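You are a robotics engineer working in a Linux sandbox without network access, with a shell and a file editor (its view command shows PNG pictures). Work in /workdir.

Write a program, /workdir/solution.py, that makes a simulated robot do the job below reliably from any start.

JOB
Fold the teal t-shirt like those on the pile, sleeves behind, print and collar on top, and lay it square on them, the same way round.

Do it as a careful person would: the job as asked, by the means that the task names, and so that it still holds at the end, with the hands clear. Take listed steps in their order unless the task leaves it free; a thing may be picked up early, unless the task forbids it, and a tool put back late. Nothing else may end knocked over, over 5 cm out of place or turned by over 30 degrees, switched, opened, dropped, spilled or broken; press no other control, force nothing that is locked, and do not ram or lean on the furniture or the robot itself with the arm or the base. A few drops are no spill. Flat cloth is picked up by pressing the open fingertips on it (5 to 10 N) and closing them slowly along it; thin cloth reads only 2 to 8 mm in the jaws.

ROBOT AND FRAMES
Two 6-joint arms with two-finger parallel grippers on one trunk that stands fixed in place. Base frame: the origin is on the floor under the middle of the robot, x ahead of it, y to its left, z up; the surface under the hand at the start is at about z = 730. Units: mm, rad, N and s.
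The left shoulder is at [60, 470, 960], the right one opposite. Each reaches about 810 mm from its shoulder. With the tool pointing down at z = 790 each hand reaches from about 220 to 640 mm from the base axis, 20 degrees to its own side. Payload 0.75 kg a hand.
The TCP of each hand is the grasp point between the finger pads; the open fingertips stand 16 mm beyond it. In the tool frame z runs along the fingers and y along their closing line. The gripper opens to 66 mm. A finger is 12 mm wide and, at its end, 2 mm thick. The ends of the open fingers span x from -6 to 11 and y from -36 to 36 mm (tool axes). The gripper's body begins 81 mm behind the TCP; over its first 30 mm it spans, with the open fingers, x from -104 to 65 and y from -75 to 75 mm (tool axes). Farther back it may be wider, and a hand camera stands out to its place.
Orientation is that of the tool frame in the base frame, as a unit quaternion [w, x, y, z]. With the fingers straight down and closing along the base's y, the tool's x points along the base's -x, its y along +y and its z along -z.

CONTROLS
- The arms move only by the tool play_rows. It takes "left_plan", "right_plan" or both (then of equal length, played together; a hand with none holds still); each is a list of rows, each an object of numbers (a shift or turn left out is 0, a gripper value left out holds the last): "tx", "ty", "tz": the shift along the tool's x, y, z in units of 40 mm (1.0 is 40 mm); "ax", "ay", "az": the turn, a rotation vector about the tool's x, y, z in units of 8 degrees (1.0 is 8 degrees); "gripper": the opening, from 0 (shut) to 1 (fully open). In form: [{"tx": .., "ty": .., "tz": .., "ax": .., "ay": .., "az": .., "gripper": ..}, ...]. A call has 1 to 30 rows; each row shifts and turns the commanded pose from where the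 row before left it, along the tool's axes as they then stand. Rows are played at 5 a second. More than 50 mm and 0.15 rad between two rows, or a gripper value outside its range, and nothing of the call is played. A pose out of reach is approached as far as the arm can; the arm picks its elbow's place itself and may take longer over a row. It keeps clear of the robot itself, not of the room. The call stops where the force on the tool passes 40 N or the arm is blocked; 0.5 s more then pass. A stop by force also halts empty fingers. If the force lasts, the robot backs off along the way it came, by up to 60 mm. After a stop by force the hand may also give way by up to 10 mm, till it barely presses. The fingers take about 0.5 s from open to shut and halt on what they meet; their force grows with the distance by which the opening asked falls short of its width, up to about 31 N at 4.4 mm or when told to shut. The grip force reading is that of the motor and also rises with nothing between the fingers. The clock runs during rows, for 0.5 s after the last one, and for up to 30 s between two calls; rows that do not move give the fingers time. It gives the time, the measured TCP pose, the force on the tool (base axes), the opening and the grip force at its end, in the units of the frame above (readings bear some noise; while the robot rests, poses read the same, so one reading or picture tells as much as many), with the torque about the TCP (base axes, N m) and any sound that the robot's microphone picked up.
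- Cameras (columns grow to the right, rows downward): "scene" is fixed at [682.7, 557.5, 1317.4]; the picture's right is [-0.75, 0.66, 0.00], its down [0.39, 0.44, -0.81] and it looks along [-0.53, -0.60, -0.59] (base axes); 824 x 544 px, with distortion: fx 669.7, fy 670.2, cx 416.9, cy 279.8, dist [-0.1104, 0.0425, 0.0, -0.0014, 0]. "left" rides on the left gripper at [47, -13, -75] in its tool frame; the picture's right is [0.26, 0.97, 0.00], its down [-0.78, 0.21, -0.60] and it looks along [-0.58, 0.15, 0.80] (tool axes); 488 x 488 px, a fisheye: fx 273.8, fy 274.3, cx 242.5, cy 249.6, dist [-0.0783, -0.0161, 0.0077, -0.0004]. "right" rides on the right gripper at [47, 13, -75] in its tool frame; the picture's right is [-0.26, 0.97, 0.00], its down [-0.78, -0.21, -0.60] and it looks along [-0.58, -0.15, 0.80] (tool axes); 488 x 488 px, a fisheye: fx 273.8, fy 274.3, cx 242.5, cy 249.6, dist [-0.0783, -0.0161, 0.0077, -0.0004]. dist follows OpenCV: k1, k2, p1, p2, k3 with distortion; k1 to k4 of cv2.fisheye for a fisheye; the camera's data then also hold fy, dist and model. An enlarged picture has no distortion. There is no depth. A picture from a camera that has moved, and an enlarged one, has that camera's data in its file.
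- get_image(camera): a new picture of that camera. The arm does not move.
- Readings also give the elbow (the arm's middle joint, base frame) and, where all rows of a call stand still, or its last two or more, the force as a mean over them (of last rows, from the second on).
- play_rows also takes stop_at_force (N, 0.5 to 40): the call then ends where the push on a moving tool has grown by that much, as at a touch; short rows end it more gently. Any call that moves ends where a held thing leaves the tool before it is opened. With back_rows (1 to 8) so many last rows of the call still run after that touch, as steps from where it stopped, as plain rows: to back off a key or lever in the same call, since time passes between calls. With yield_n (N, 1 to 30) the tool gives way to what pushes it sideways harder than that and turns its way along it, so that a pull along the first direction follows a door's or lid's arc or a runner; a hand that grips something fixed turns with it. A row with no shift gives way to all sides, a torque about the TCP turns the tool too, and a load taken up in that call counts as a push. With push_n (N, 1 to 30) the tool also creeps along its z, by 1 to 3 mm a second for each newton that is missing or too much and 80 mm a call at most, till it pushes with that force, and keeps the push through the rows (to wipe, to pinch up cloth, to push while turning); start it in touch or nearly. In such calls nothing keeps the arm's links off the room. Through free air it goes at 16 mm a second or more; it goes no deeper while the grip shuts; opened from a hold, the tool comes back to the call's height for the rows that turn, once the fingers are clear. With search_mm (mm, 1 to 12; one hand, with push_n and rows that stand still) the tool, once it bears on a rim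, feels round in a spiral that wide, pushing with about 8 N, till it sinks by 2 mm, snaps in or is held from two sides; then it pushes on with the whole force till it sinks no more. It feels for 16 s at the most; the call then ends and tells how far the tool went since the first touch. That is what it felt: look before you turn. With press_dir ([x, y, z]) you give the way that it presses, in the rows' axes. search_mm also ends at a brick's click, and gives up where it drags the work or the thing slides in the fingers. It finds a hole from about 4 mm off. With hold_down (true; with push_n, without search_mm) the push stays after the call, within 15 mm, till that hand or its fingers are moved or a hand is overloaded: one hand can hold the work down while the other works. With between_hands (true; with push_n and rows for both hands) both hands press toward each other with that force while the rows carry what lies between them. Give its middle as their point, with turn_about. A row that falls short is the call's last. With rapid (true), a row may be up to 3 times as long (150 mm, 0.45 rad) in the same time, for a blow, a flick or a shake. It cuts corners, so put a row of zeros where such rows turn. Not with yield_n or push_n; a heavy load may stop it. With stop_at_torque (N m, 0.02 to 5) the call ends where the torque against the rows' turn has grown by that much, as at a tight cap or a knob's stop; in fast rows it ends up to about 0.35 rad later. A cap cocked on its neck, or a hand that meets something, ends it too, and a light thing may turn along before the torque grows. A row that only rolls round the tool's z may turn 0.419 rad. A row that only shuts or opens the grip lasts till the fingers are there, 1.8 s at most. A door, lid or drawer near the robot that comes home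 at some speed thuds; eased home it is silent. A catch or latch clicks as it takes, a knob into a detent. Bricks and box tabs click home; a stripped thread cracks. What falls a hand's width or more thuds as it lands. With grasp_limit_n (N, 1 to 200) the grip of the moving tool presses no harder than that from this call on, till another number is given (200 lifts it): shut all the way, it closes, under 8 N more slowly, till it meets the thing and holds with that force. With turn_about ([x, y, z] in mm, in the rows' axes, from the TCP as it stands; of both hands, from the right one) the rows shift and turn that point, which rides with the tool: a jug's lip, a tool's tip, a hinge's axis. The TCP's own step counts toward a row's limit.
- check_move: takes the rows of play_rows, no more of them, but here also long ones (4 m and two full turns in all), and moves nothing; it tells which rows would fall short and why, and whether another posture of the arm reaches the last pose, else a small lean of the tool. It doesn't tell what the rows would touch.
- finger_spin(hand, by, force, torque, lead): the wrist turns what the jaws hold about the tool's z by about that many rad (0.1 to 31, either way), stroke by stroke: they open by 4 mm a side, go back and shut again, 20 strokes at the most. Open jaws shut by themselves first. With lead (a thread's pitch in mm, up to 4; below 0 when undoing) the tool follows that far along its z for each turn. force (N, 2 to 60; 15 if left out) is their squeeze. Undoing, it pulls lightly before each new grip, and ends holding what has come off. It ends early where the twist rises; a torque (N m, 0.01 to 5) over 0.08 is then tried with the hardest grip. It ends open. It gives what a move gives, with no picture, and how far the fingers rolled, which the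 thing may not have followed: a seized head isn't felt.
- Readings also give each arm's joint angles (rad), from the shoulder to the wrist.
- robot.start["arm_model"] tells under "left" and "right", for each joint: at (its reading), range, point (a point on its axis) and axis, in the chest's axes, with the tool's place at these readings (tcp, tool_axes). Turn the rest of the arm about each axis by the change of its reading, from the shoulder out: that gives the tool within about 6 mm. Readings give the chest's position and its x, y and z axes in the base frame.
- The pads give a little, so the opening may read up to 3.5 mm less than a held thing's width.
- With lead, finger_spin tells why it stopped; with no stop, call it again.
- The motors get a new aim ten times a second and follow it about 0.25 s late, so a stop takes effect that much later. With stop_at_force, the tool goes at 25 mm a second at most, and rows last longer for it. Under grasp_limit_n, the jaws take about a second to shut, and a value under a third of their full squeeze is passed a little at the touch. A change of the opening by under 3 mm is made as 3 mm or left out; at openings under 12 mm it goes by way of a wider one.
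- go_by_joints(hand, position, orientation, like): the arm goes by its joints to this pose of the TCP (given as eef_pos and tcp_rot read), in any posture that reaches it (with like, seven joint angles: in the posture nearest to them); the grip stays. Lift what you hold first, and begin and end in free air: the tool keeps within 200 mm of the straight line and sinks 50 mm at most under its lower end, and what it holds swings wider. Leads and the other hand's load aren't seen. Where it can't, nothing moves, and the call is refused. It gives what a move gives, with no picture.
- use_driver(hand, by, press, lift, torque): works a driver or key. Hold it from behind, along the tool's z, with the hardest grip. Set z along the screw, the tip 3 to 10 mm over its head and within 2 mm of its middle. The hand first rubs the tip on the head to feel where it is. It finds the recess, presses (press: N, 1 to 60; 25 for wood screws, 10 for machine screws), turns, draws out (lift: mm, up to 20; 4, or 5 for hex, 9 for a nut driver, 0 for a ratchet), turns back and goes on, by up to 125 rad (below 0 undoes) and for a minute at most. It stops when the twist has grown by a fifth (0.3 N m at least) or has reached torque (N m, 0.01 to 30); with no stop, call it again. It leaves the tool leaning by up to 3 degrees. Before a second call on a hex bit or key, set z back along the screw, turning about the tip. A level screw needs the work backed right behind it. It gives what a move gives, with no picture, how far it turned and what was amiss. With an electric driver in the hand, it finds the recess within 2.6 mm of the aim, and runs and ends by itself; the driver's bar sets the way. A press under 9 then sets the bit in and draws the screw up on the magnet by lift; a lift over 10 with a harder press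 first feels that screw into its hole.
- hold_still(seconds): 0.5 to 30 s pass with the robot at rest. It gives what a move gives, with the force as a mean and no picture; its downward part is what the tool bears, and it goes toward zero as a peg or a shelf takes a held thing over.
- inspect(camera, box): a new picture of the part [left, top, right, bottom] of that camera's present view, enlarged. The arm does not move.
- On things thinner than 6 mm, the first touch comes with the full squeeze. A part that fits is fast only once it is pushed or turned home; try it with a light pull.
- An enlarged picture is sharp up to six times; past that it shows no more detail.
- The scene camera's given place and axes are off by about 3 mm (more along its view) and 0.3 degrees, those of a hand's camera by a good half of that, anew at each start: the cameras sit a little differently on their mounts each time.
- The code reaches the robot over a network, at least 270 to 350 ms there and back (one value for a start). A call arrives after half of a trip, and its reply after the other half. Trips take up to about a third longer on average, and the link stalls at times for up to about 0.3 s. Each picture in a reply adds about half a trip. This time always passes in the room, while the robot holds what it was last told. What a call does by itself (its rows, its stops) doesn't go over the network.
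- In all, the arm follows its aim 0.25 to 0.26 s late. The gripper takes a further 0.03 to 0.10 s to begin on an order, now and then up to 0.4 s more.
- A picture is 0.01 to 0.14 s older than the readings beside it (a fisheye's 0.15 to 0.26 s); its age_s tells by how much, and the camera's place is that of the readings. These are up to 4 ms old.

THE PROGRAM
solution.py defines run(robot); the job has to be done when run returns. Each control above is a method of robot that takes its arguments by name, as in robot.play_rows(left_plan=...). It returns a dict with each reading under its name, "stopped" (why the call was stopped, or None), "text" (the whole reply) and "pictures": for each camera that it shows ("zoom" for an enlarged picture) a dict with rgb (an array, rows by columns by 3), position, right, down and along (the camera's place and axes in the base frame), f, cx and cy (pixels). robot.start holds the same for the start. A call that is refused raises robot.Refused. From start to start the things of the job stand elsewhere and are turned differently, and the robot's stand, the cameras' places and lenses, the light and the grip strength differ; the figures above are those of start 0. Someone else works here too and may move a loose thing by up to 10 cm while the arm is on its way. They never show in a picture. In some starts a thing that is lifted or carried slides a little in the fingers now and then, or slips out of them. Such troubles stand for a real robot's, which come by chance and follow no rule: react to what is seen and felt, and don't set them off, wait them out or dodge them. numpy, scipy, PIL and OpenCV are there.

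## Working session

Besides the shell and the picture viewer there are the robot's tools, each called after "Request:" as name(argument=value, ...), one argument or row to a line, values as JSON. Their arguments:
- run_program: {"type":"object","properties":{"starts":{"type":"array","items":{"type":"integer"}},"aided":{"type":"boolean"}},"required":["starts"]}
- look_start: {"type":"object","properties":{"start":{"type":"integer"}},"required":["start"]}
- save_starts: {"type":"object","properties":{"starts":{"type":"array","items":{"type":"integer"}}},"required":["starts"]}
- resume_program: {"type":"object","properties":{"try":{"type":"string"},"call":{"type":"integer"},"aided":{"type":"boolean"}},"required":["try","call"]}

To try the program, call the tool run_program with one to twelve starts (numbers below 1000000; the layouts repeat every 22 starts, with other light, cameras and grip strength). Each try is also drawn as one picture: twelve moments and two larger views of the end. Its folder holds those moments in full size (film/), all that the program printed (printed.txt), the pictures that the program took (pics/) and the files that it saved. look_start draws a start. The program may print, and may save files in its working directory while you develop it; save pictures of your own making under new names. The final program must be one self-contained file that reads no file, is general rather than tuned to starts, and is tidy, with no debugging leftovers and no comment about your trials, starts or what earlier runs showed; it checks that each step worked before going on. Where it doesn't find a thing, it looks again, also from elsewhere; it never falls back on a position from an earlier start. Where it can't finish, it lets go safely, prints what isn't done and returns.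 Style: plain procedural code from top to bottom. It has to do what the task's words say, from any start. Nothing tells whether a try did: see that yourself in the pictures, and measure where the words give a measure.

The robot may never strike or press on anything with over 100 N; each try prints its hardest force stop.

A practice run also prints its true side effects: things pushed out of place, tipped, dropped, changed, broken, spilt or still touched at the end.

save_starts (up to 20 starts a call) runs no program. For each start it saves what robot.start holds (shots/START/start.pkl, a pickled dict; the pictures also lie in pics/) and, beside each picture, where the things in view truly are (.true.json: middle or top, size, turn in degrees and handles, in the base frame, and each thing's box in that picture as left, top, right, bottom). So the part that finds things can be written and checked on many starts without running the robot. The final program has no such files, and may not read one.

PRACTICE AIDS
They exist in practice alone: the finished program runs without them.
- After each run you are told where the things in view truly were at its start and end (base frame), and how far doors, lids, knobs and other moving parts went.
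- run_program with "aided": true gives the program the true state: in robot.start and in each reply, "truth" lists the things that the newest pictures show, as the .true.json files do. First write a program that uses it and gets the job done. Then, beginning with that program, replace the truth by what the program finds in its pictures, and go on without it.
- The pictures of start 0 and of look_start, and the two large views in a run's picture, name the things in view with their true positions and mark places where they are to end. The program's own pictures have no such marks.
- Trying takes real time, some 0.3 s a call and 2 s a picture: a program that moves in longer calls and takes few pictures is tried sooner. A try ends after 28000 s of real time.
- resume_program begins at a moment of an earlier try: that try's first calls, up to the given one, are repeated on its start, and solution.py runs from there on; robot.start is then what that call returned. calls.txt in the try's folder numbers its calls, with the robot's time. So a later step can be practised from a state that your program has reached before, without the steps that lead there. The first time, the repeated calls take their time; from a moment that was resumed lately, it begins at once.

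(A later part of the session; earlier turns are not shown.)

Request:
run_program(
  starts=[0,7,13,21,9,18],
  aided=true,
)

```text
start 0: the program crashed; ended at 5 s after 4 calls; force stops 0; side effects: none; picture: runs/007_start0/film.png
truly, at the start (base frame, mm): teal t-shirt middle [442.0, 136.0, 732.0], its own corners (two of the hem, then the upper outer ends) [[184.0, 13.0, 732.0], [244.0, 341.0, 732.0], [600.0, 364.0, 733.0], [510.0, -133.0, 733.0]], the middle of its top edge [642.0, 100.0, 732.0], 100% lying open; folded teal t-shirt middle [444.0, -310.0, 761.0], turned -88.0 degrees; folded teal t-shirt middle [455.0, -317.0, 740.0], turned -91.0 degrees
truly, at the end (base frame, mm): teal t-shirt middle [442.0, 136.0, 732.0], its own corners (two of the hem, then the upper outer ends) [[184.0, 13.0, 732.0], [244.0, 341.0, 732.0], [600.0, 364.0, 733.0], [510.0, -133.0, 733.0]], the middle of its top edge [642.0, 100.0, 732.0], 100% lying open; folded teal t-shirt middle [444.0, -310.0, 761.0], turned -88.0 degrees; folded teal t-shirt middle [455.0, -317.0, 740.0], turned -91.0 degrees; mixing dish middle [372.0, -750.0, 928.0], turned 0.0 degrees
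Traceback (most recent call last):
  File "solution.py", line 188, in run
    snap(s)
    ~~~~^^^
  File "solution.py", line 176, in snap
    log.append((s, c, r[s + "_joint angles"], r[s + "_eef_pos"], r[s + "_tcp_rot"]))
                      ~^^^^^^^^^^^^^^^^^^^^^
KeyError: 'left_joint angles'

start 7: the program crashed; ended at 5 s after 4 calls; force stops 0; side effects: none; picture: runs/007_start7/film.png
truly, at the start (base frame, mm): teal t-shirt middle [437.0, 138.0, 732.0], its own corners (two of the hem, then the upper outer ends) [[201.0, -23.0, 732.0], [210.0, 310.0, 732.0], [559.0, 387.0, 733.0], [545.0, -117.0, 733.0]], the middle of its top edge [640.0, 133.0, 732.0], 100% lying open; folded teal t-shirt middle [404.0, -375.0, 761.0], turned -82.0 degrees; folded teal t-shirt middle [418.0, -377.0, 740.0], turned -85.0 degrees
truly, at the end (base frame, mm): teal t-shirt middle [437.0, 138.0, 732.0], its own corners (two of the hem, then the upper outer ends) [[201.0, -23.0, 732.0], [210.0, 310.0, 732.0], [559.0, 387.0, 733.0], [545.0, -117.0, 733.0]], the middle of its top edge [640.0, 133.0, 732.0], 100% lying open; folded teal t-shirt middle [404.0, -375.0, 761.0], turned -82.0 degrees; folded teal t-shirt middle [418.0, -377.0, 740.0], turned -85.0 degrees; mixing dish middle [372.0, -750.0, 928.0], turned 0.0 degrees
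Traceback (most recent call last):
  File "solution.py", line 188, in run
    snap(s)
    ~~~~^^^
  File "solution.py", line 176, in snap
    log.append((s, c, r[s + "_joint angles"], r[s + "_eef_pos"], r[s + "_tcp_rot"]))
                      ~^^^^^^^^^^^^^^^^^^^^^
KeyError: 'left_joint angles'

start 13: the program crashed; ended at 5 s after 4 calls; force stops 0; side effects: none; picture: runs/007_start13/film.png
truly, at the start (base frame, mm): teal t-shirt middle [452.0, 151.0, 732.0], its own corners (two of the hem, then the upper outer ends) [[242.0, -42.0, 732.0], [202.0, 289.0, 732.0], [536.0, 415.0, 733.0], [596.0, -86.0, 733.0]], the middle of its top edge [653.0, 175.0, 732.0], 100% lying open; folded teal t-shirt middle [436.0, -301.0, 761.0], turned -75.0 degrees; folded teal t-shirt middle [449.0, -300.0, 740.0], turned -77.0 degrees
truly, at the end (base frame, mm): teal t-shirt middle [452.0, 151.0, 732.0], its own corners (two of the hem, then the upper outer ends) [[242.0, -42.0, 732.0], [202.0, 289.0, 732.0], [536.0, 415.0, 733.0], [596.0, -86.0, 733.0]], the middle of its top edge [653.0, 175.0, 732.0], 100% lying open; folded teal t-shirt middle [436.0, -301.0, 761.0], turned -75.0 degrees; folded teal t-shirt middle [449.0, -300.0, 740.0], turned -77.0 degrees; mixing dish middle [372.0, -750.0, 928.0], turned 0.0 degrees
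Traceback (most recent call last):
  File "solution.py", line 188, in run
    snap(s)
    ~~~~^^^
  File "solution.py", line 176, in snap
    log.append((s, c, r[s + "_joint angles"], r[s + "_eef_pos"], r[s + "_tcp_rot"]))
                      ~^^^^^^^^^^^^^^^^^^^^^
KeyError: 'left_joint angles'

start 21: the program crashed; ended at 6 s after 4 calls; force stops 0; side effects: none; picture: runs/007_start21/film.png
truly, at the start (base frame, mm): teal t-shirt middle [498.0, 131.0, 732.0], its own corners (two of the hem, then the upper outer ends) [[273.0, -43.0, 732.0], [261.0, 290.0, 732.0], [604.0, 387.0, 733.0], [622.0, -117.0, 733.0]], the middle of its top edge [701.0, 138.0, 732.0], 100% lying open
truly, at the end (base frame, mm): teal t-shirt middle [498.0, 131.0, 732.0], its own corners (two of the hem, then the upper outer ends) [[273.0, -43.0, 732.0], [261.0, 290.0, 732.0], [604.0, 387.0, 733.0], [622.0, -117.0, 733.0]], the middle of its top edge [701.0, 138.0, 732.0], 100% lying open; folded teal t-shirt middle [532.0, -352.0, 761.0], turned -97.0 degrees; folded teal t-shirt middle [541.0, -367.0, 740.0], turned -100.0 degrees; mixing dish middle [422.0, -750.0, 928.0], turned 0.0 degrees
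Traceback (most recent call last):
  File "solution.py", line 188, in run
    snap(s)
    ~~~~^^^
  File "solution.py", line 176, in snap
    log.append((s, c, r[s + "_joint angles"], r[s + "_eef_pos"], r[s + "_tcp_rot"]))
                      ~^^^^^^^^^^^^^^^^^^^^^
KeyError: 'left_joint angles'

start 9: the program crashed; ended at 6 s after 4 calls; force stops 0; side effects: none; picture: runs/007_start9/film.png
truly, at the start (base frame, mm): teal t-shirt middle [475.0, 129.0, 732.0], its own corners (two of the hem, then the upper outer ends) [[267.0, -67.0, 732.0], [224.0, 264.0, 732.0], [556.0, 394.0, 733.0], [622.0, -106.0, 733.0]], the middle of its top edge [676.0, 155.0, 732.0], 100% lying open; folded teal t-shirt middle [436.0, -325.0, 761.0], turned -78.0 degrees; folded teal t-shirt middle [450.0, -324.0, 740.0], turned -81.0 degrees
truly, at the end (base frame, mm): teal t-shirt middle [475.0, 129.0, 732.0], its own corners (two of the hem, then the upper outer ends) [[267.0, -67.0, 732.0], [224.0, 264.0, 732.0], [556.0, 394.0, 733.0], [622.0, -106.0, 733.0]], the middle of its top edge [676.0, 155.0, 732.0], 100% lying open; folded teal t-shirt middle [436.0, -325.0, 761.0], turned -78.0 degrees; folded teal t-shirt middle [450.0, -324.0, 740.0], turned -81.0 degrees; mixing dish middle [422.0, -750.0, 928.0], turned 0.0 degrees
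Traceback (most recent call last):
  File "solution.py", line 188, in run
    snap(s)
    ~~~~^^^
  File "solution.py", line 176, in snap
    log.append((s, c, r[s + "_joint angles"], r[s + "_eef_pos"], r[s + "_tcp_rot"]))
                      ~^^^^^^^^^^^^^^^^^^^^^
KeyError: 'left_joint angles'

start 18: the program crashed; ended at 6 s after 4 calls; force stops 0; side effects: none; picture: runs/007_start18/film.png
truly, at the start (base frame, mm): teal t-shirt middle [481.0, 158.0, 732.0], its own corners (two of the hem, then the upper outer ends) [[254.0, -14.0, 732.0], [245.0, 319.0, 732.0], [589.0, 413.0, 733.0], [603.0, -91.0, 733.0]], the middle of its top edge [684.0, 163.0, 732.0], 100% lying open; folded teal t-shirt middle [417.0, -379.0, 761.0], turned -78.0 degrees
truly, at the end (base frame, mm): teal t-shirt middle [481.0, 158.0, 732.0], its own corners (two of the hem, then the upper outer ends) [[254.0, -14.0, 732.0], [245.0, 319.0, 732.0], [589.0, 413.0, 733.0], [603.0, -91.0, 733.0]], the middle of its top edge [684.0, 163.0, 732.0], 100% lying open; folded teal t-shirt middle [417.0, -379.0, 761.0], turned -78.0 degrees; folded teal t-shirt middle [430.0, -378.0, 740.0], turned -81.0 degrees; mixing dish middle [372.0, -750.0, 928.0], turned 0.0 degrees
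Traceback (most recent call last):
  File "solution.py", line 188, in run
    snap(s)
    ~~~~^^^
  File "solution.py", line 176, in snap
    log.append((s, c, r[s + "_joint angles"], r[s + "_eef_pos"], r[s + "_tcp_rot"]))
                      ~^^^^^^^^^^^^^^^^^^^^^
KeyError: 'left_joint angles'
```

```bash
cd /workdir; ls; ls dev runs; cat dev/lib0.py; cat dev/e4.py
```

```text
dev
pics
runs
shots
solution.py
start0
dev:
e1.py
e2.py
e3.py
e4.py
fin.py
geo.py
lib0.py
mont.py
reg.py
tmpl.py

runs:
003_start1
004_start0
005_start21
005_start3
006_start11
006_start15
006_start2
006_start21
006_start3
006_start5
006_start6
006_start7
007_start0
007_start13
007_start18
007_start21
007_start7
007_start9
import time
import numpy as np
import cv2
from scipy.spatial.transform import Rotation as Rot

SIDES = ("left", "right")
SHOULDER = {"left": np.array([60., 470.]), "right": np.array([60., -470.])}
S = {}

def rot_of(q):
    return Rot.from_quat([q[1], q[2], q[3], q[0]]).as_matrix()

def tool_rot(yaw, lean=0.0):
    """yaw: direction (deg) of the tool's -x; lean: fingers point that way by this many degrees."""
    return (Rot.from_euler("z", yaw, degrees=True) * Rot.from_euler("y", 180 - lean, degrees=True)).as_matrix()

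def note(r):
    S["r"] = r
    return r

def meas(side):
    r = S["r"]
    return np.array(r[side + "_eef_pos"], float), rot_of(r[side + "_tcp_rot"])

def show(tag):
    r = S["r"]
    s = "%s t=%.1f real=%.0f stop=%s" % (tag, r["t"], time.time() - S["t0"], r["stopped"])
    for side in SIDES:
        if side + "_eef_pos" not in r: continue
        p, R = meas(side)
        c = S["cmd"][side]
        e = np.degrees(Rot.from_matrix(R @ c[1].T).as_rotvec())
        s += "\n   %s p=%s err=%s rerr=%s F=%s w=%s g=%s" % (side[0], p, np.round(p - c[0], 1), np.round(e, 1), r[side + "_ft_force"], r[side + "_gripper_width"], r[side + "_grip_force"])
    print(s, flush=True)

def begin(robot):
    S["robot"] = robot
    S["t0"] = time.time()
    note(robot.start)
    S["cmd"] = {s: meas(s) for s in SIDES}

def rows_to(side, poses):
    p, R = S["cmd"][side]
    rows = []
    for q, Q, g in poses:
        t = R.T @ (q - p) / 40
        a = np.degrees(Rot.from_matrix(R.T @ Q).as_rotvec()) / 8
        row = dict(tx=t[0], ty=t[1], tz=t[2], ax=a[0], ay=a[1], az=a[2])
        if g is not None:
            row["gripper"] = g
        rows.append({k: float(v) for k, v in row.items()})
        p, R = q, Q
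    S["cmd"][side] = (p, R)
    return rows

def line(a, b, n, g=None):
    (p, R), (q, Q) = a, b
    w = Rot.from_matrix(R.T @ Q).as_rotvec()
    return [(p + (q - p) * k / n, R @ Rot.from_rotvec(w * k / n).as_matrix(), g) for k in range(1, n + 1)]

def steps(a, b, mm=40, rad=0.13):
    return max(1, int(np.ceil(max(np.linalg.norm(b[0] - a[0]) / mm, np.linalg.norm(Rot.from_matrix(a[1].T @ b[1]).as_rotvec()) / rad))))

def play(paths, **kw):
    n = max(len(p) for p in paths.values())
    for k in range(0, n, 30):
        args = {}
        for s, p in paths.items():
            p = p + [p[-1]] * (n - len(p))
            args[s + "_plan"] = rows_to(s, p[k:k + 30])
        r = note(S["robot"].play_rows(**args, **kw))
        if r["stopped"]:
            break
    return r

def move(goals, mm=40, g=None, **kw):
    goals = {s: (np.array(v[0], float), v[1]) for s, v in goals.items()}
    n = max(steps(S["cmd"][s], goals[s], mm) for s in goals)
    return play({s: line(S["cmd"][s], goals[s], n, g) for s in goals}, **kw)

def stay(side, n, g=None):
    p, R = S["cmd"][side]
    return [(p, R, g)] * n

def shirt_frame(truth):
    t = [a for a in truth if a["name"] == "teal t-shirt"][0]
    c = np.array(t["own_corners"])[:, :2]
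    o = (c[0] + c[1]) / 2
    u = np.array(t["neck"][:2]) - o
    u /= np.linalg.norm(u)
    return o, np.degrees(np.arctan2(u[1], u[0]))

def at(frame, a, b, z):
    o, yaw = frame
    c, s = np.cos(np.radians(yaw)), np.sin(np.radians(yaw))
    return np.array([o[0] + a * c - b * s, o[1] + a * s + b * c, z])

def lean_rot(yaw, side_lean=0.0, fwd=0.0):
    """closing axis along yaw+90; side_lean>0: fingers point toward yaw+90; fwd>0: fingers point toward yaw"""
    return (Rot.from_euler("z", yaw, degrees=True) * Rot.from_euler("x", side_lean, degrees=True) * Rot.from_euler("y", 180 - fwd, degrees=True)).as_matrix()

def tcp_for(tip, R, off=0.0):
    return np.asarray(tip, float) - 16 * R[:, 2] - off * R[:, 1]

def zoom(P, half=90):
    cam = S["robot"].start["pictures"]["scene"]
    d = np.asarray(P, float) - cam["position"]
    x, y, z = d @ cam["right"], d @ cam["down"], d @ cam["along"]
    r2 = (x * x + y * y) / z / z
    k = 1 + cam["dist"][0] * r2 + cam["dist"][1] * r2 * r2
    u, v = cam["f"] * k * x / z + cam["cx"], cam["f"] * k * y / z + cam["cy"]
    u = min(max(u, half), 823 - half); v = min(max(v, half * 0.66), 543 - half * 0.66)
    return S["robot"].inspect(camera="scene", box=[int(u - half), int(v - half * 0.66), int(u + half), int(v + half * 0.66)])

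def pic(c):
    return S["robot"].get_image(camera=c)

HEMS = {0:(214,177),1:(215,94),2:(184,160),3:(230,170),4:(270,74),5:(221,116),6:(264,223),7:(206,144),8:(240,82),9:(246,98),10:(246,66),11:(272,169),12:(226,121),13:(222,124),14:(221,150),15:(224,180),16:(234,187),17:(290,174),18:(250,152),19:(242,78),20:(206,56),21:(267,124)}

def layout(F):
    return min(HEMS, key=lambda k: np.hypot(*(F[0] - HEMS[k])))

def reach_lean(side, tip, yaw, limit=585, sl=0.0):
    """least forward lean that brings the wrist within reach"""
    best = None
    for f in sorted(np.arange(-45, 46, 1.0), key=abs):
        R = lean_rot(yaw, sl, f)
        d = np.linalg.norm(np.asarray(tip) - 216 * R[:, 2] - np.r_[SHOULDER[side], 960])
        if d <= limit: return R
        if best is None or d < best[0]: best = (d, R)
    return best[1]

def radial_lean(side, tip, R, limit=585):
    v = np.asarray(tip[:2]) - SHOULDER[side]; v = v / np.linalg.norm(v)
    for f in np.arange(0, 51, 0.5):
        Q = Rot.from_rotvec(np.radians(f) * np.array([v[1], -v[0], 0])).as_matrix() @ R
        if np.linalg.norm(np.asarray(tip) - 216 * Q[:, 2] - np.r_[SHOULDER[side], 960]) <= limit: break
    return Q

def follow(ways, mm=20, g=None, **kw):
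    """ways: side -> list of (tip, R); all of equal length"""
    paths = {s: [] for s in ways}
    cur = dict(S["cmd"])
    for k in range(len(next(iter(ways.values())))):
        goal = {s: (tcp_for(*ways[s][k]), ways[s][k][1]) for s in ways}
        n = max(steps(cur[s], goal[s], mm) for s in ways)
        for s in ways:
            paths[s] += line(cur[s], goal[s], n, g); cur[s] = goal[s]
    return play(paths, **kw)

def tip_of(side):
    p, R = meas(side)
    return p + 16 * R[:, 2]

def pinch(goals, w, depth=8, hover=22):
    follow({s: [(t + [0, 0, 70], R), (t + [0, 0, hover], R)] for s, (t, R) in goals.items()}, mm=40, g=w / 66)
    fix = {s: np.r_[(goals[s][0] - tip_of(s))[:2], 0] for s in goals}
    follow({s: [(t + fix[s] - [0, 0, depth], R)] for s, (t, R) in goals.items()}, mm=10); show("pressed")
    for s in goals: pic(s)
    play({s: [S["cmd"][s] + (g,) for g in np.linspace(w / 66, 0, 4)[1:]] for s in goals}); show("shut")
    for s in goals: pic(s)

def park(look=True):
    move({"left": ([330, 330, 1030], tool_rot(-20)), "right": ([330, -200, 1030], tool_rot(20))}, g=1)
    if look:
        pic("left"); pic("right"); print(pic("scene")["truth"][0])

import pickle
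def run(robot):
    begin(robot)
    F = shirt_frame(robot.start["truth"]); yaw = F[1]
    log = []
    def snap(s):
        play({s: stay(s, 1)})
        r = pic(s); c = dict(r["pictures"][s]); c["rgb"] = cv2.imencode(".png", c["rgb"])[1]
        log.append((s, c, r[s + "_joint angles"], r[s + "_eef_pos"], r[s + "_tcp_rot"]))
    move({"right": ([300, -330, 1000], tool_rot(0))})
    for s in ("left", "right"):
        if s == "left":
            poses = [((450, 300, 950), 0, 0, 0), ((450, 300, 950), 0, 0, -25), ((450, 300, 950), 0, -30, 0), ((450, 300, 950), -60, 0, 0), ((450, 300, 950), -110, 0, 0), ((450, 300, 950), 60, 0, 0),
                     ((350, 250, 850), 0, 0, 0), ((560, 300, 850), 0, 0, 0), ((600, 150, 850), 0, 0, 20), ((350, 0, 850), 0, 0, 0), ((330, -50, 850), 0, -30, 0), ((330, 0, 850), -90, 0, 0), ((450, 200, 900), 0, 20, 0), ((450, 300, 950), 0, 0, 0)]
        else:
            poses = [((380, -50, 950), 0, 0, 0), ((380, -50, 950), 0, 0, -15), ((380, -50, 950), 0, 30, 0), ((380, -50, 950), 60, 0, 0), ((380, -50, 950), 110, 0, 0), ((380, -100, 950), -50, 0, 0),
                     ((320, -100, 850), 0, 0, 0), ((500, -100, 850), 0, 0, 0), ((560, -50, 850), 0, 0, 25), ((330, 30, 850), 0, 0, 0), ((330, 120, 850), 0, 30, 0), ((330, 30, 850), 90, 0, 0), ((400, -200, 900), 0, 20, 0), ((380, -50, 950), 0, 0, 0)]
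        for p, y, sl, f in poses:
            r = move({s: (p, lean_rot(y, sl, f))}, mm=45)
            if r["stopped"]: print(p, r["stopped"]); S["cmd"][s] = meas(s)
            snap(s)
        if s == "left": move({s: ([350, 450, 1000], tool_rot(0))})
    pickle.dump((log, F, robot.start["arm_model"], robot.start["truth"]), open("cal.pkl", "wb"))
```

```bash
cd /workdir; cat dev/geo.py dev/tmpl.py dev/reg.py dev/fin.py dev/mont.py; cat dev/e3.py
```

```text
import numpy as np, cv2, pickle, json
def project(cam, P):
    P=np.asarray(P,float)
    d=P-np.asarray(cam['position'])
    x=d@np.asarray(cam['right']); y=d@np.asarray(cam['down']); z=d@np.asarray(cam['along'])
    k=cam.get('dist'); fy=cam.get('fy',cam['f'])
    if cam.get('model')=='fisheye':
        r=np.hypot(x,y)+1e-9; t=np.arctan2(r,z)
        td=t*(1+k[0]*t**2+k[1]*t**4+k[2]*t**6+k[3]*t**8)
        u=cam['f']*td*x/r+cam['cx']; v=fy*td*y/r+cam['cy']; ok=t<1.25
    else:
        ok=z>1; z=np.maximum(z,1); a=x/z;b=y/z; r2=a*a+b*b
        if k is not None:
            s=1+k[0]*r2+k[1]*r2*r2+k[4]*r2**3
            a,b=a*s+2*k[2]*a*b+k[3]*(r2+2*a*a), b*s+k[2]*(r2+2*b*b)+2*k[3]*a*b
        u=cam['f']*a+cam['cx']; v=fy*b+cam['cy']; ok&=r2<1.2
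    return u,v,ok
def ortho(cam,z=732,x0=850,x1=100,y0=600,y1=-650,s=1.0):
    xs=np.arange(x0,x1,-s); ys=np.arange(y0,y1,-s)
    X,Y=np.meshgrid(xs,ys,indexing='ij')
    u,v,ok=project(cam,np.stack([X,Y,np.full_like(X,z)],-1))
    u[~ok]=-10
    return cv2.remap(cam['rgb'],u.astype(np.float32),v.astype(np.float32),cv2.INTER_LINEAR)
def grid(im,x0=850,y0=600,s=1.0,step=100):
    im=im.copy()
    for x in range(-1000,1001,step):
        r=int((x0-x)/s)
        if 0<=r<im.shape[0]: cv2.line(im,(0,r),(im.shape[1],r),(255,255,0),1); cv2.putText(im,str(x),(2,r-2),0,0.4,(255,0,0),1)
    for y in range(-1000,1001,step):
        c=int((y0-y)/s)
        if 0<=c<im.shape[1]: cv2.line(im,(c,0),(c,im.shape[0]),(255,255,0),1); cv2.putText(im,str(y),(c+2,12),0,0.4,(255,0,0),1)
    return im
def load(s): return pickle.load(open(f'/workdir/shots/{s}/start.pkl','rb'))
def truth(s,c='scene'): return json.load(open(f'/workdir/shots/{s}/pics/000_{c}.true.json'))['things']
def loadpic(path):
    cam=json.load(open(path[:-4]+'.json')); cam['rgb']=cv2.imread(path)[...,::-1].copy(); return cam
def save(p,im): cv2.imwrite(p,np.ascontiguousarray(im[...,::-1]))
from geo import *
def teal(rgb):
    f=rgb.astype(np.float32)
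    return (f[...,1]-f[...,0])/(f[...,1]+f[...,0]+12)
def sframe(t):
    c=np.array(t['own_corners'])[:,:2]; o=(c[0]+c[1])/2; u=np.array(t['neck'][:2])-o; u/=np.linalg.norm(u); return o,u
def inframe(cam,o,u,z,a0,a1,b0,b1,s=1):
    A,B=np.meshgrid(np.arange(a0,a1,-s),np.arange(b0,b1,-s),indexing='ij')
    P=np.stack([o[0]+A*u[0]-B*u[1],o[1]+A*u[1]+B*u[0],np.full(A.shape,z)],-1)
    U,V,ok=project(cam,P); U[~ok]=-10
    return cv2.remap(cam['rgb'],U.astype(np.float32),V.astype(np.float32),cv2.INTER_LINEAR)
if __name__=='__main__':
    acc=[];pacc=[]
    for s in range(22):
        d=load(s); T=truth(s); t=T[0]; o,u=sframe(t)
        c=np.array(t['own_corners'])[:,:2]-o; print(s,np.round(np.c_[c@u,c@[-u[1],u[0]]],1).tolist(), round(float(np.linalg.norm(np.array(t['neck'][:2])-o)),1), np.round(o), round(np.degrees(np.arctan2(u[1],u[0])),1))
        im=inframe(d['pictures']['scene'],o,u,733,490,-30,290,-290,0.5)
        k=teal(im); val=(im.sum(-1)>0)&((k>0.15)|(im.sum(-1)>300))
        acc.append(np.where(val[...,None],im,np.nan))
        if len(T)>1 and 'box' in T[1]:
            p=T[1]; y=np.radians(p['yaw']+90)
            pacc.append(inframe(d['pictures']['scene'],np.array(p['centre'][:2]),np.array([np.cos(y),np.sin(y)]),770,160,-160,140,-140,1))
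    m=np.nan_to_num(np.nanmedian(np.array(acc,np.float32),0)).astype(np.uint8)
    save('../pics/tm.png',grid(m,490,290,0.5,50))
    k=teal(m); k=(k+k[:,::-1])/2
    cs,_=cv2.findContours((k>0.15).astype(np.uint8),cv2.RETR_EXTERNAL,cv2.CHAIN_APPROX_NONE)
    c=max(cs,key=len); p=cv2.approxPolyDP(c,2.5,True)[:,0]
    print([(490-r*.5,290-q*.5) for q,r in p.tolist()])
    while len(pacc)%6: pacc.append(np.zeros_like(pacc[0]))
    save('../pics/tp.png',np.vstack([np.hstack([grid(x,160,140,1,1000) for x in pacc[i:i+6]]) for i in range(0,len(pacc),6)]))
from tmpl import *
from scipy.optimize import least_squares
from scipy.spatial.transform import Rotation as Rot
from scipy.ndimage import map_coordinates
HALF=[(0,0),(0,166.7),(261,167.5),(249,204),(339,259),(403,157),(437,68),(448,52),(438,34),(434.5,15),(434.5,0)]
OUT=np.array(HALF+[(a,-b) for a,b in HALF[-2:0:-1]],float)
def sdf(poly,pad=200):
    lo=poly.min(0)-pad; n=(poly.max(0)+pad-lo).astype(int)*2
    m=np.zeros(n,np.uint8); cv2.fillPoly(m,[np.round((poly-lo)[:,::-1]*2*16).astype(np.int32)],1,shift=4)
    d=(cv2.distanceTransform(1-m,cv2.DIST_L2,5)-cv2.distanceTransform(m,cv2.DIST_L2,5))/2
    return lambda p: map_coordinates(d,((p-lo)*2).T,order=1,mode='nearest')
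SD=sdf(OUT)
def rays(cam,uv):
    K=np.array([[cam['f'],0,cam['cx']],[0,cam.get('fy',cam['f']),cam['cy']],[0,0,1.]])
    uv=np.asarray(uv,float).reshape(-1,1,2)
    if cam.get('model')=='fisheye':
        q=(uv[:,0]-K[:2,2])/[K[0,0],K[1,1]]; td=np.linalg.norm(q,axis=1)+1e-9; k=cam['dist']; t=td.copy()
        for _ in range(12): t=td/(1+k[0]*t**2+k[1]*t**4+k[2]*t**6+k[3]*t**8)
        d=np.c_[q/td[:,None]*np.sin(t)[:,None],np.cos(t)]
    else:
        q=cv2.undistortPoints(uv,K,np.array(cam['dist']) if cam.get('dist') is not None else None)[:,0]; d=np.c_[q,np.ones(len(q))]; d/=np.linalg.norm(d,axis=1)[:,None]
    return d@np.array([cam['right'],cam['down'],cam['along']])
def edges(cam):
    rgb=cv2.GaussianBlur(cam['rgb'],(0,0),1.0).astype(np.float32)
    k=teal(rgb); m=(k>0.13).astype(np.uint8)
    g=np.median(rgb[...,1][k>0.2]) if (k>0.2).any() else 100
    table=((k<0.1)&(rgb[...,0]>0.75*g)).astype(np.uint8)
    dark=((k<0.1)&(rgb[...,0]<0.6*g)).astype(np.uint8); dark=cv2.morphologyEx(dark,cv2.MORPH_OPEN,np.ones((4,4)))
    okm=cv2.dilate(table,np.ones((9,9)))&(1-cv2.dilate(dark,np.ones((9,9))))
    cs,_=cv2.findContours(m,cv2.RETR_LIST,cv2.CHAIN_APPROX_NONE)
    p=np.vstack([c[:,0] for c in cs if len(c)>30]); p=p[okm[p[:,1],p[:,0]]>0]
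    p=p[(p.min(1)>3)&(p[:,0]<m.shape[1]-4)&(p[:,1]<m.shape[0]-4)]
    return p.astype(float)
def hit(o,d,z):
    return o+d*((z-o[2])/np.minimum(d[:,2],-0.05))[:,None]
def fitcam(cam,o,u,sp=8,sr=0.1):
    e=edges(cam); d=rays(cam,e); c=np.array(cam['position']); M=np.array([u,[-u[1],u[0]]])
    P=hit(c,d,733); keep=(np.abs(SD((P[:,:2]-o)@M.T))<70)&(d[:,2]<-0.3); d=d[keep]; e=e[keep]
    def res(x,full=False):
        dd=Rot.from_rotvec(x[3:]).apply(d); P=hit(c+x[:3],dd,733)
        rng=np.linalg.norm(P-c,axis=1)
        r=SD((P[:,:2]-o)@M.T)/(rng/270+0.7)
        return r if full else np.r_[r*0.3,x[:3]/sp,x[3:]/sr]
    x=np.zeros(6)
    for fs in (5,1.5,0.5): x=least_squares(res,x,loss='cauchy',f_scale=fs,x_scale=[1,1,1,.003,.003,.003]).x
    return x,np.median(np.abs(res(x,True))),len(d)
if __name__=='__main__':
    np.set_printoptions(precision=1,suppress=True)
    for s in range(22):
        d=load(s); o,u=sframe(truth(s)[0]); out=f'{s:2d}'
        for c in ('left','right','scene'):
            cam=d['pictures'][c]
            x,r,n=fitcam(cam,o,u,*( (3,0.006) if c=='scene' else (8,0.1)))
            t=''
            if c!='scene':
                tcp=np.array(d[c+'_eef_pos']); t=Rot.from_rotvec(x[3:]).apply(tcp-cam['position'])+cam['position']+x[:3]-tcp
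            out+=f' | {c[0]} {x[:3]} {np.degrees(x[3:])} tcp{t} {r:.1f} {n}'
        print(out)
# ortho views of the last scene/left/right pictures of runs
import sys,glob
from geo import *
import os
rows=[]
for d in sys.argv[2:]:
    r=[]
    for c in sys.argv[1].split(','):
        f=sorted(glob.glob(d+f'/pics/*_{c}.png'))[-1]
        im=ortho(loadpic(f),z=740,x0=780,x1=130,y0=500,y1=-250,s=1.6)
        for x in range(200,800,100): cv2.line(im,(0,int((780-x)/1.6)),(6,int((780-x)/1.6)),(255,255,0),1)
        for y in range(-200,500,100): cv2.line(im,(int((500-y)/1.6),0),(int((500-y)/1.6),6),(255,255,0),1)
        cv2.putText(im,os.path.basename(d.rstrip('/'))+' '+c,(5,22),0,0.6,(255,0,0),2); r.append(im)
    rows+=r
while len(rows)%4: rows.append(np.zeros_like(rows[0]))
save('/workdir/pics/m.png',np.vstack([np.hstack(rows[i:i+4]) for i in range(0,len(rows),4)]))
import sys,cv2,numpy as np,glob,os
def mont(files,out,cols=3,w=618):
    ims=[]
    for f in files:
        im=cv2.imread(f); h=int(w*0.66)
        s=min(w/im.shape[1],h/im.shape[0]) if im.shape[0]!=im.shape[1] else h/im.shape[0]
        im=cv2.resize(im,None,fx=s,fy=s,interpolation=cv2.INTER_AREA if s<1 else cv2.INTER_CUBIC)
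        c=np.zeros((h,w,3),np.uint8); c[:im.shape[0],:im.shape[1]]=im[:h,:w]
        cv2.putText(c,os.path.basename(f)[:-4],(5,18),0,0.6,(0,0,255),2); ims.append(c)
    while len(ims)%cols: ims.append(np.zeros_like(ims[0]))
    cv2.imwrite(out,np.vstack([np.hstack(ims[i:i+cols]) for i in range(0,len(ims),cols)]))
if __name__=='__main__':
    mont(sys.argv[3:],'/workdir/pics/m.png',int(sys.argv[1]),int(sys.argv[2]))

def run(robot):
    begin(robot)
    F = shirt_frame(robot.start["truth"]); yaw = F[1]; k = layout(F)
    L, Rr = "left", "right"
    V = {3: 1, 5: 2, 21: 3, 6: 4, 7: 5, 11: 6, 2: 7, 15: 8}[k]
    print("variant", V)
    P = lambda a, b, z, y=0, sl=0, s=L: (at(F, a, b, z), radial_lean(s, at(F, a, b, z), lean_rot(yaw + y, sl)))
    if V != 5: move({Rr: ([300, -330, 1000], tool_rot(0))})
    if V in (1, 2, 6):
        pinch({L: P(307, 209, 730, 31)}, 36)
        way = [P(310, 180, 790, 20), P(312, 110, 850, 5), P(312, 40, 820, -15)]
        if V == 6: way = [P(310, 180, 775, 20), P(312, 110, 795, 5), P(312, 40, 790, -15)]
        if V == 2: way += [P(250, -40, 790, -31), P(230, -70, 780, -31)]
        if V == 6: way += [P(307, -80, 780, -31)]
        follow({L: way}); pic("scene")
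        way = [P(270, -10, 830, -31), P(310, 20, 830, -31)] if V == 2 else [P(310, -10, 830, -31), P(310, 30, 830, -31)] if V == 6 else []
        follow({L: way + [P(307, 0, 752, -31, 20)]}); show("laid"); end = P(290, -30, 800, -31, 20)
    if V == 3:
        pinch({L: P(332, 232, 730)}, 36)
        follow({L: [P(332, 200, 790), P(332, 110, 860), P(332, 40, 830), P(332, -20, 752, 0, 20)]}); end = P(332, -55, 800, 0, 20)
    if V == 4:
        pinch({L: P(215, 143, 730)}, 36)
        follow({L: [P(215, 135, 780), P(215, 90, 830), P(215, 20, 810), P(215, -20, 770)]}); pic("scene")
        follow({L: [P(215, 30, 790), P(215, 55, 752, 0, 20)]}); end = P(215, 20, 800, 0, 20)
    if V == 7:
        pinch({L: P(272, 186, 730)}, 36)
        follow({L: [P(272, 170, 785), P(272, 100, 840), P(272, 30, 810), P(272, -30, 775)]}); pic("scene")
        follow({L: [P(272, 0, 790), P(272, 15, 752, 0, 20)]}); end = P(272, -20, 800, 0, 20)
    if V == 8:
        pinch({L: P(40, 143, 730)}, 36)
        follow({L: [P(40, 135, 765), P(40, 95, 785), P(40, 45, 750, 0, 20)]})
        play({L: stay(L, 1, 0.4)}); follow({L: [P(40, 15, 800, 0, 20), P(200, 150, 950)]}); pic("scene"); pic(L)
        pinch({L: P(307, 209, 730, 31)}, 36)
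        follow({L: [P(310, 180, 790, 20), P(312, 110, 850, 5), P(312, 40, 820, -15), P(307, 0, 752, -31, 20)]}); end = P(290, -30, 800, -31, 20)
    if V == 5:
        t1, t2 = at(F, 70, -143, 730), at(F, 307, -209, 730)
        move({L: ([330, 100, 900], tool_rot(0)), Rr: ([450, -150, 900], tool_rot(0))})
        pinch({L: (t1, lean_rot(yaw)), Rr: (t2, reach_lean(Rr, t2, yaw - 25))}, 36)
        Q = lambda *a: P(*a, s=Rr)
        d = 130
        follow({L: [P(70, -143, 745), P(70, -143 - d, 745)], Rr: [Q(307, -209, 745, -25), Q(307, -209 - d, 755, -25)]}, mm=15); show("pulled"); print(pic("scene")["truth"][0])
        follow({L: [P(70, -135 - d, 765), P(70, -100 - d, 785), P(70, -75 - d, 775), P(70, -55 - d, 750)],
                Rr: [Q(310, -180 - d, 790, -20), Q(312, -110 - d, 850, -5), Q(312, -40 - d, 820, 10), Q(307, -d, 752, 25)]}); show("laid"); pic("scene")
        play({L: stay(L, 1, 0.4), Rr: stay(Rr, 1, 0.4)})
        follow({L: [P(70, -35 - d, 820)], Rr: [Q(300, 5 - d, 830, 25)]})
    else:
        pic("scene")
        play({L: stay(L, 1, 0.4)})
        follow({L: [end]})
    park()
```

View /workdir/start0/pics/000_scene.png

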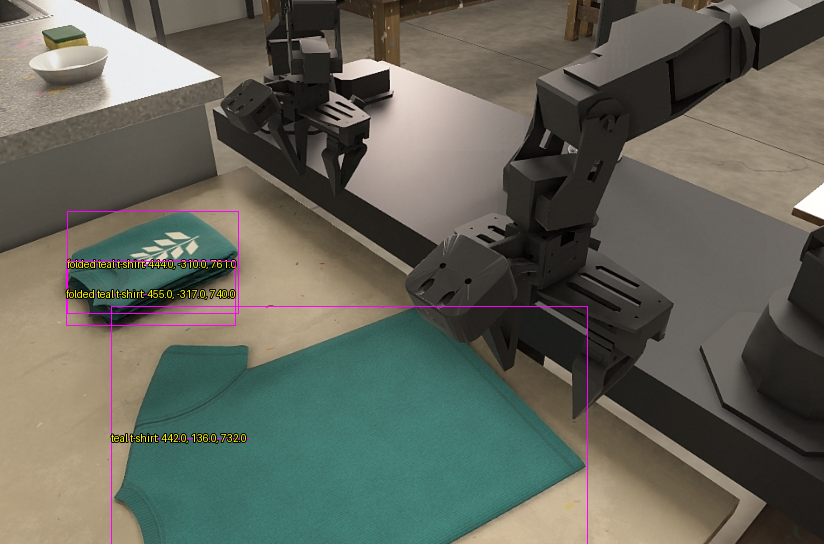

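```bash
cd /workdir; ls runs/006_start7 runs/006_start7/film runs/006_start7/pics; cat runs/006_start7/printed.txt | cut -c1-900; cat shots/0/pics/000_scene.true.json; ls pics
```

```text
runs/006_start7:
calls.txt
film
film.png
pics
printed.txt
solution.py

runs/006_start7/film:
00_0s.png
01_6s.png
02_6s.png
03_13s.png
04_17s.png
05_17s.png
06_22s.png
07_22s.png
08_28s.png
09_29s.png
10_29s.png
11_29s.png

runs/006_start7/pics:
000_left.json
000_left.png
000_right.json
000_right.png
000_scene.json
000_scene.png
005_left.json
005_left.png
006_right.json
006_right.png
009_left.json
009_left.png
010_right.json
010_right.png
012_scene.json
012_scene.png
014_scene.json
014_scene.png
019_left.json
019_left.png
020_right.json
020_right.png
021_scene.json
021_scene.png
variant 5
pressed t=5.6 real=7 stop=None
   l p=[274.2  -2.5 748.8] err=[ 5.4  0.4 10.8] rerr=[-0.4 -0.8  0.1] F=[-5.3, 14.3, 14.0] w=36.6 g=1.4
   r p=[506.1 -69.1 749.6] err=[ 1.3  2.4 11.9] rerr=[ 0.7 -0.2 -0.1] F=[-15.5, -16.7, 10.4] w=36.0 g=0.1
shut t=13.1 real=63 stop=None
   l p=[275.1  -4.8 748.3] err=[ 6.3 -1.9 10.3] rerr=[-0.6 -1.   0.1] F=[-1.7, 8.6, 11.2] w=4.6 g=3.1
   r p=[507.5 -67.4 749.5] err=[ 2.7  4.1 11.8] rerr=[ 1.  -0.6 -0.1] F=[-2.9, -3.9, 9.4] w=3.6 g=7.6
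pulled t=17.0 real=91 stop=None
   l p=[ 271.3 -125.4  760.4] err=[ 3.7  2.1 -0.1] rerr=[ 0.4 -0.6  0.2] F=[-8.9, 24.7, 3.4] w=4.3 g=2.5
   r p=[ 499.3 -201.7  755.9] err=[ -4.9   1.1 -15.1] rerr=[-0.2  1.6 -0.1] F=[16.2, 9.9, -6.8] w=3.6 g=7.1
{'name': 'teal t-shirt', 'centre': [425.0, -4.0, 733.0], 'corners': [[545.0, 246.0, 732.0], [195.0, 160.0, 732.0], [213.0, -151.0, 745.0], [539.0, -235.0, 742.0]], 'top_z': 758.0, 'own_corners': [[209.0, -141.0, 749.0], [195.0, 160.0, 732.0], [545.0, 246.0, 732.0], [517.0, -248.0, 742.0]], 'lies_open': 1.0, 'neck': [623.0, -10.0, 732.0]}
laid t=21.5 real=126 stop=None
   l p=[270.4 -39.5 751.8] err=[ -0.6   3.6 -14.2] rerr=[ 1.5 -0.1  0. ] F=[7.9, -22.6, -3.0] w=4.6 g=3.4
   r p=[ 5.078e+02 -3.000e-01  7.706e+02] err=[ 2.1 -2.6  3.5] rerr=[-0.   0.3 -0.5] F=[-17.5, -19.4, 4.6] w=3.6 g=7.6
{'name': 'teal t-shirt', 'centre': [427.0, 26.0, 735.0], 'corners': [[544.0, 245.0, 732.0], [194.0, 156.0, 732.0], [207.0, -92.0, 738.0], [616.0, -93.0, 733.0]], 'top_z': 758.0, 'own_corners': [[207.0, -41.0, 741.0], [194.0, 156.0, 732.0], [544.0, 245.0, 732.0], [561.0, 6.0, 752.0]], 'lies_open': 0.76, 'neck': [622.0, -11.0, 732.0]}
{"time_s": 0.0, "things": [{"name": "teal t-shirt", "centre": [442.0, 136.0, 732.0], "corners": [[244.0, 341.0, 732.0], [184.0, 13.0, 732.0], [510.0, -133.0, 733.0], [600.0, 364.0, 733.0]], "top_z": 739.0, "own_corners": [[184.0, 13.0, 732.0], [244.0, 341.0, 732.0], [600.0, 364.0, 733.0], [510.0, -133.0, 733.0]], "lies_open": 1.0, "neck": [642.0, 100.0, 732.0], "box": [111, 306, 587, 569]}, {"name": "folded teal t-shirt", "centre": [444.0, -310.0, 761.0], "size": [189.0, 229.0, 21.0], "yaw": -88.0, "tilt": 0, "foot_top_z": [751.0, 772.0], "box": [67, 211, 238, 313]}, {"name": "folded teal t-shirt", "centre": [455.0, -317.0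, 740.0], "size": [189.0, 229.0, 21.0], "yaw": -91.0, "tilt": 0, "foot_top_z": [728.0, 752.0], "box": [66, 261, 235, 325]}]}m.png
m0.png
m1.png
m2.png
o.png
tm.png
tp.png
```

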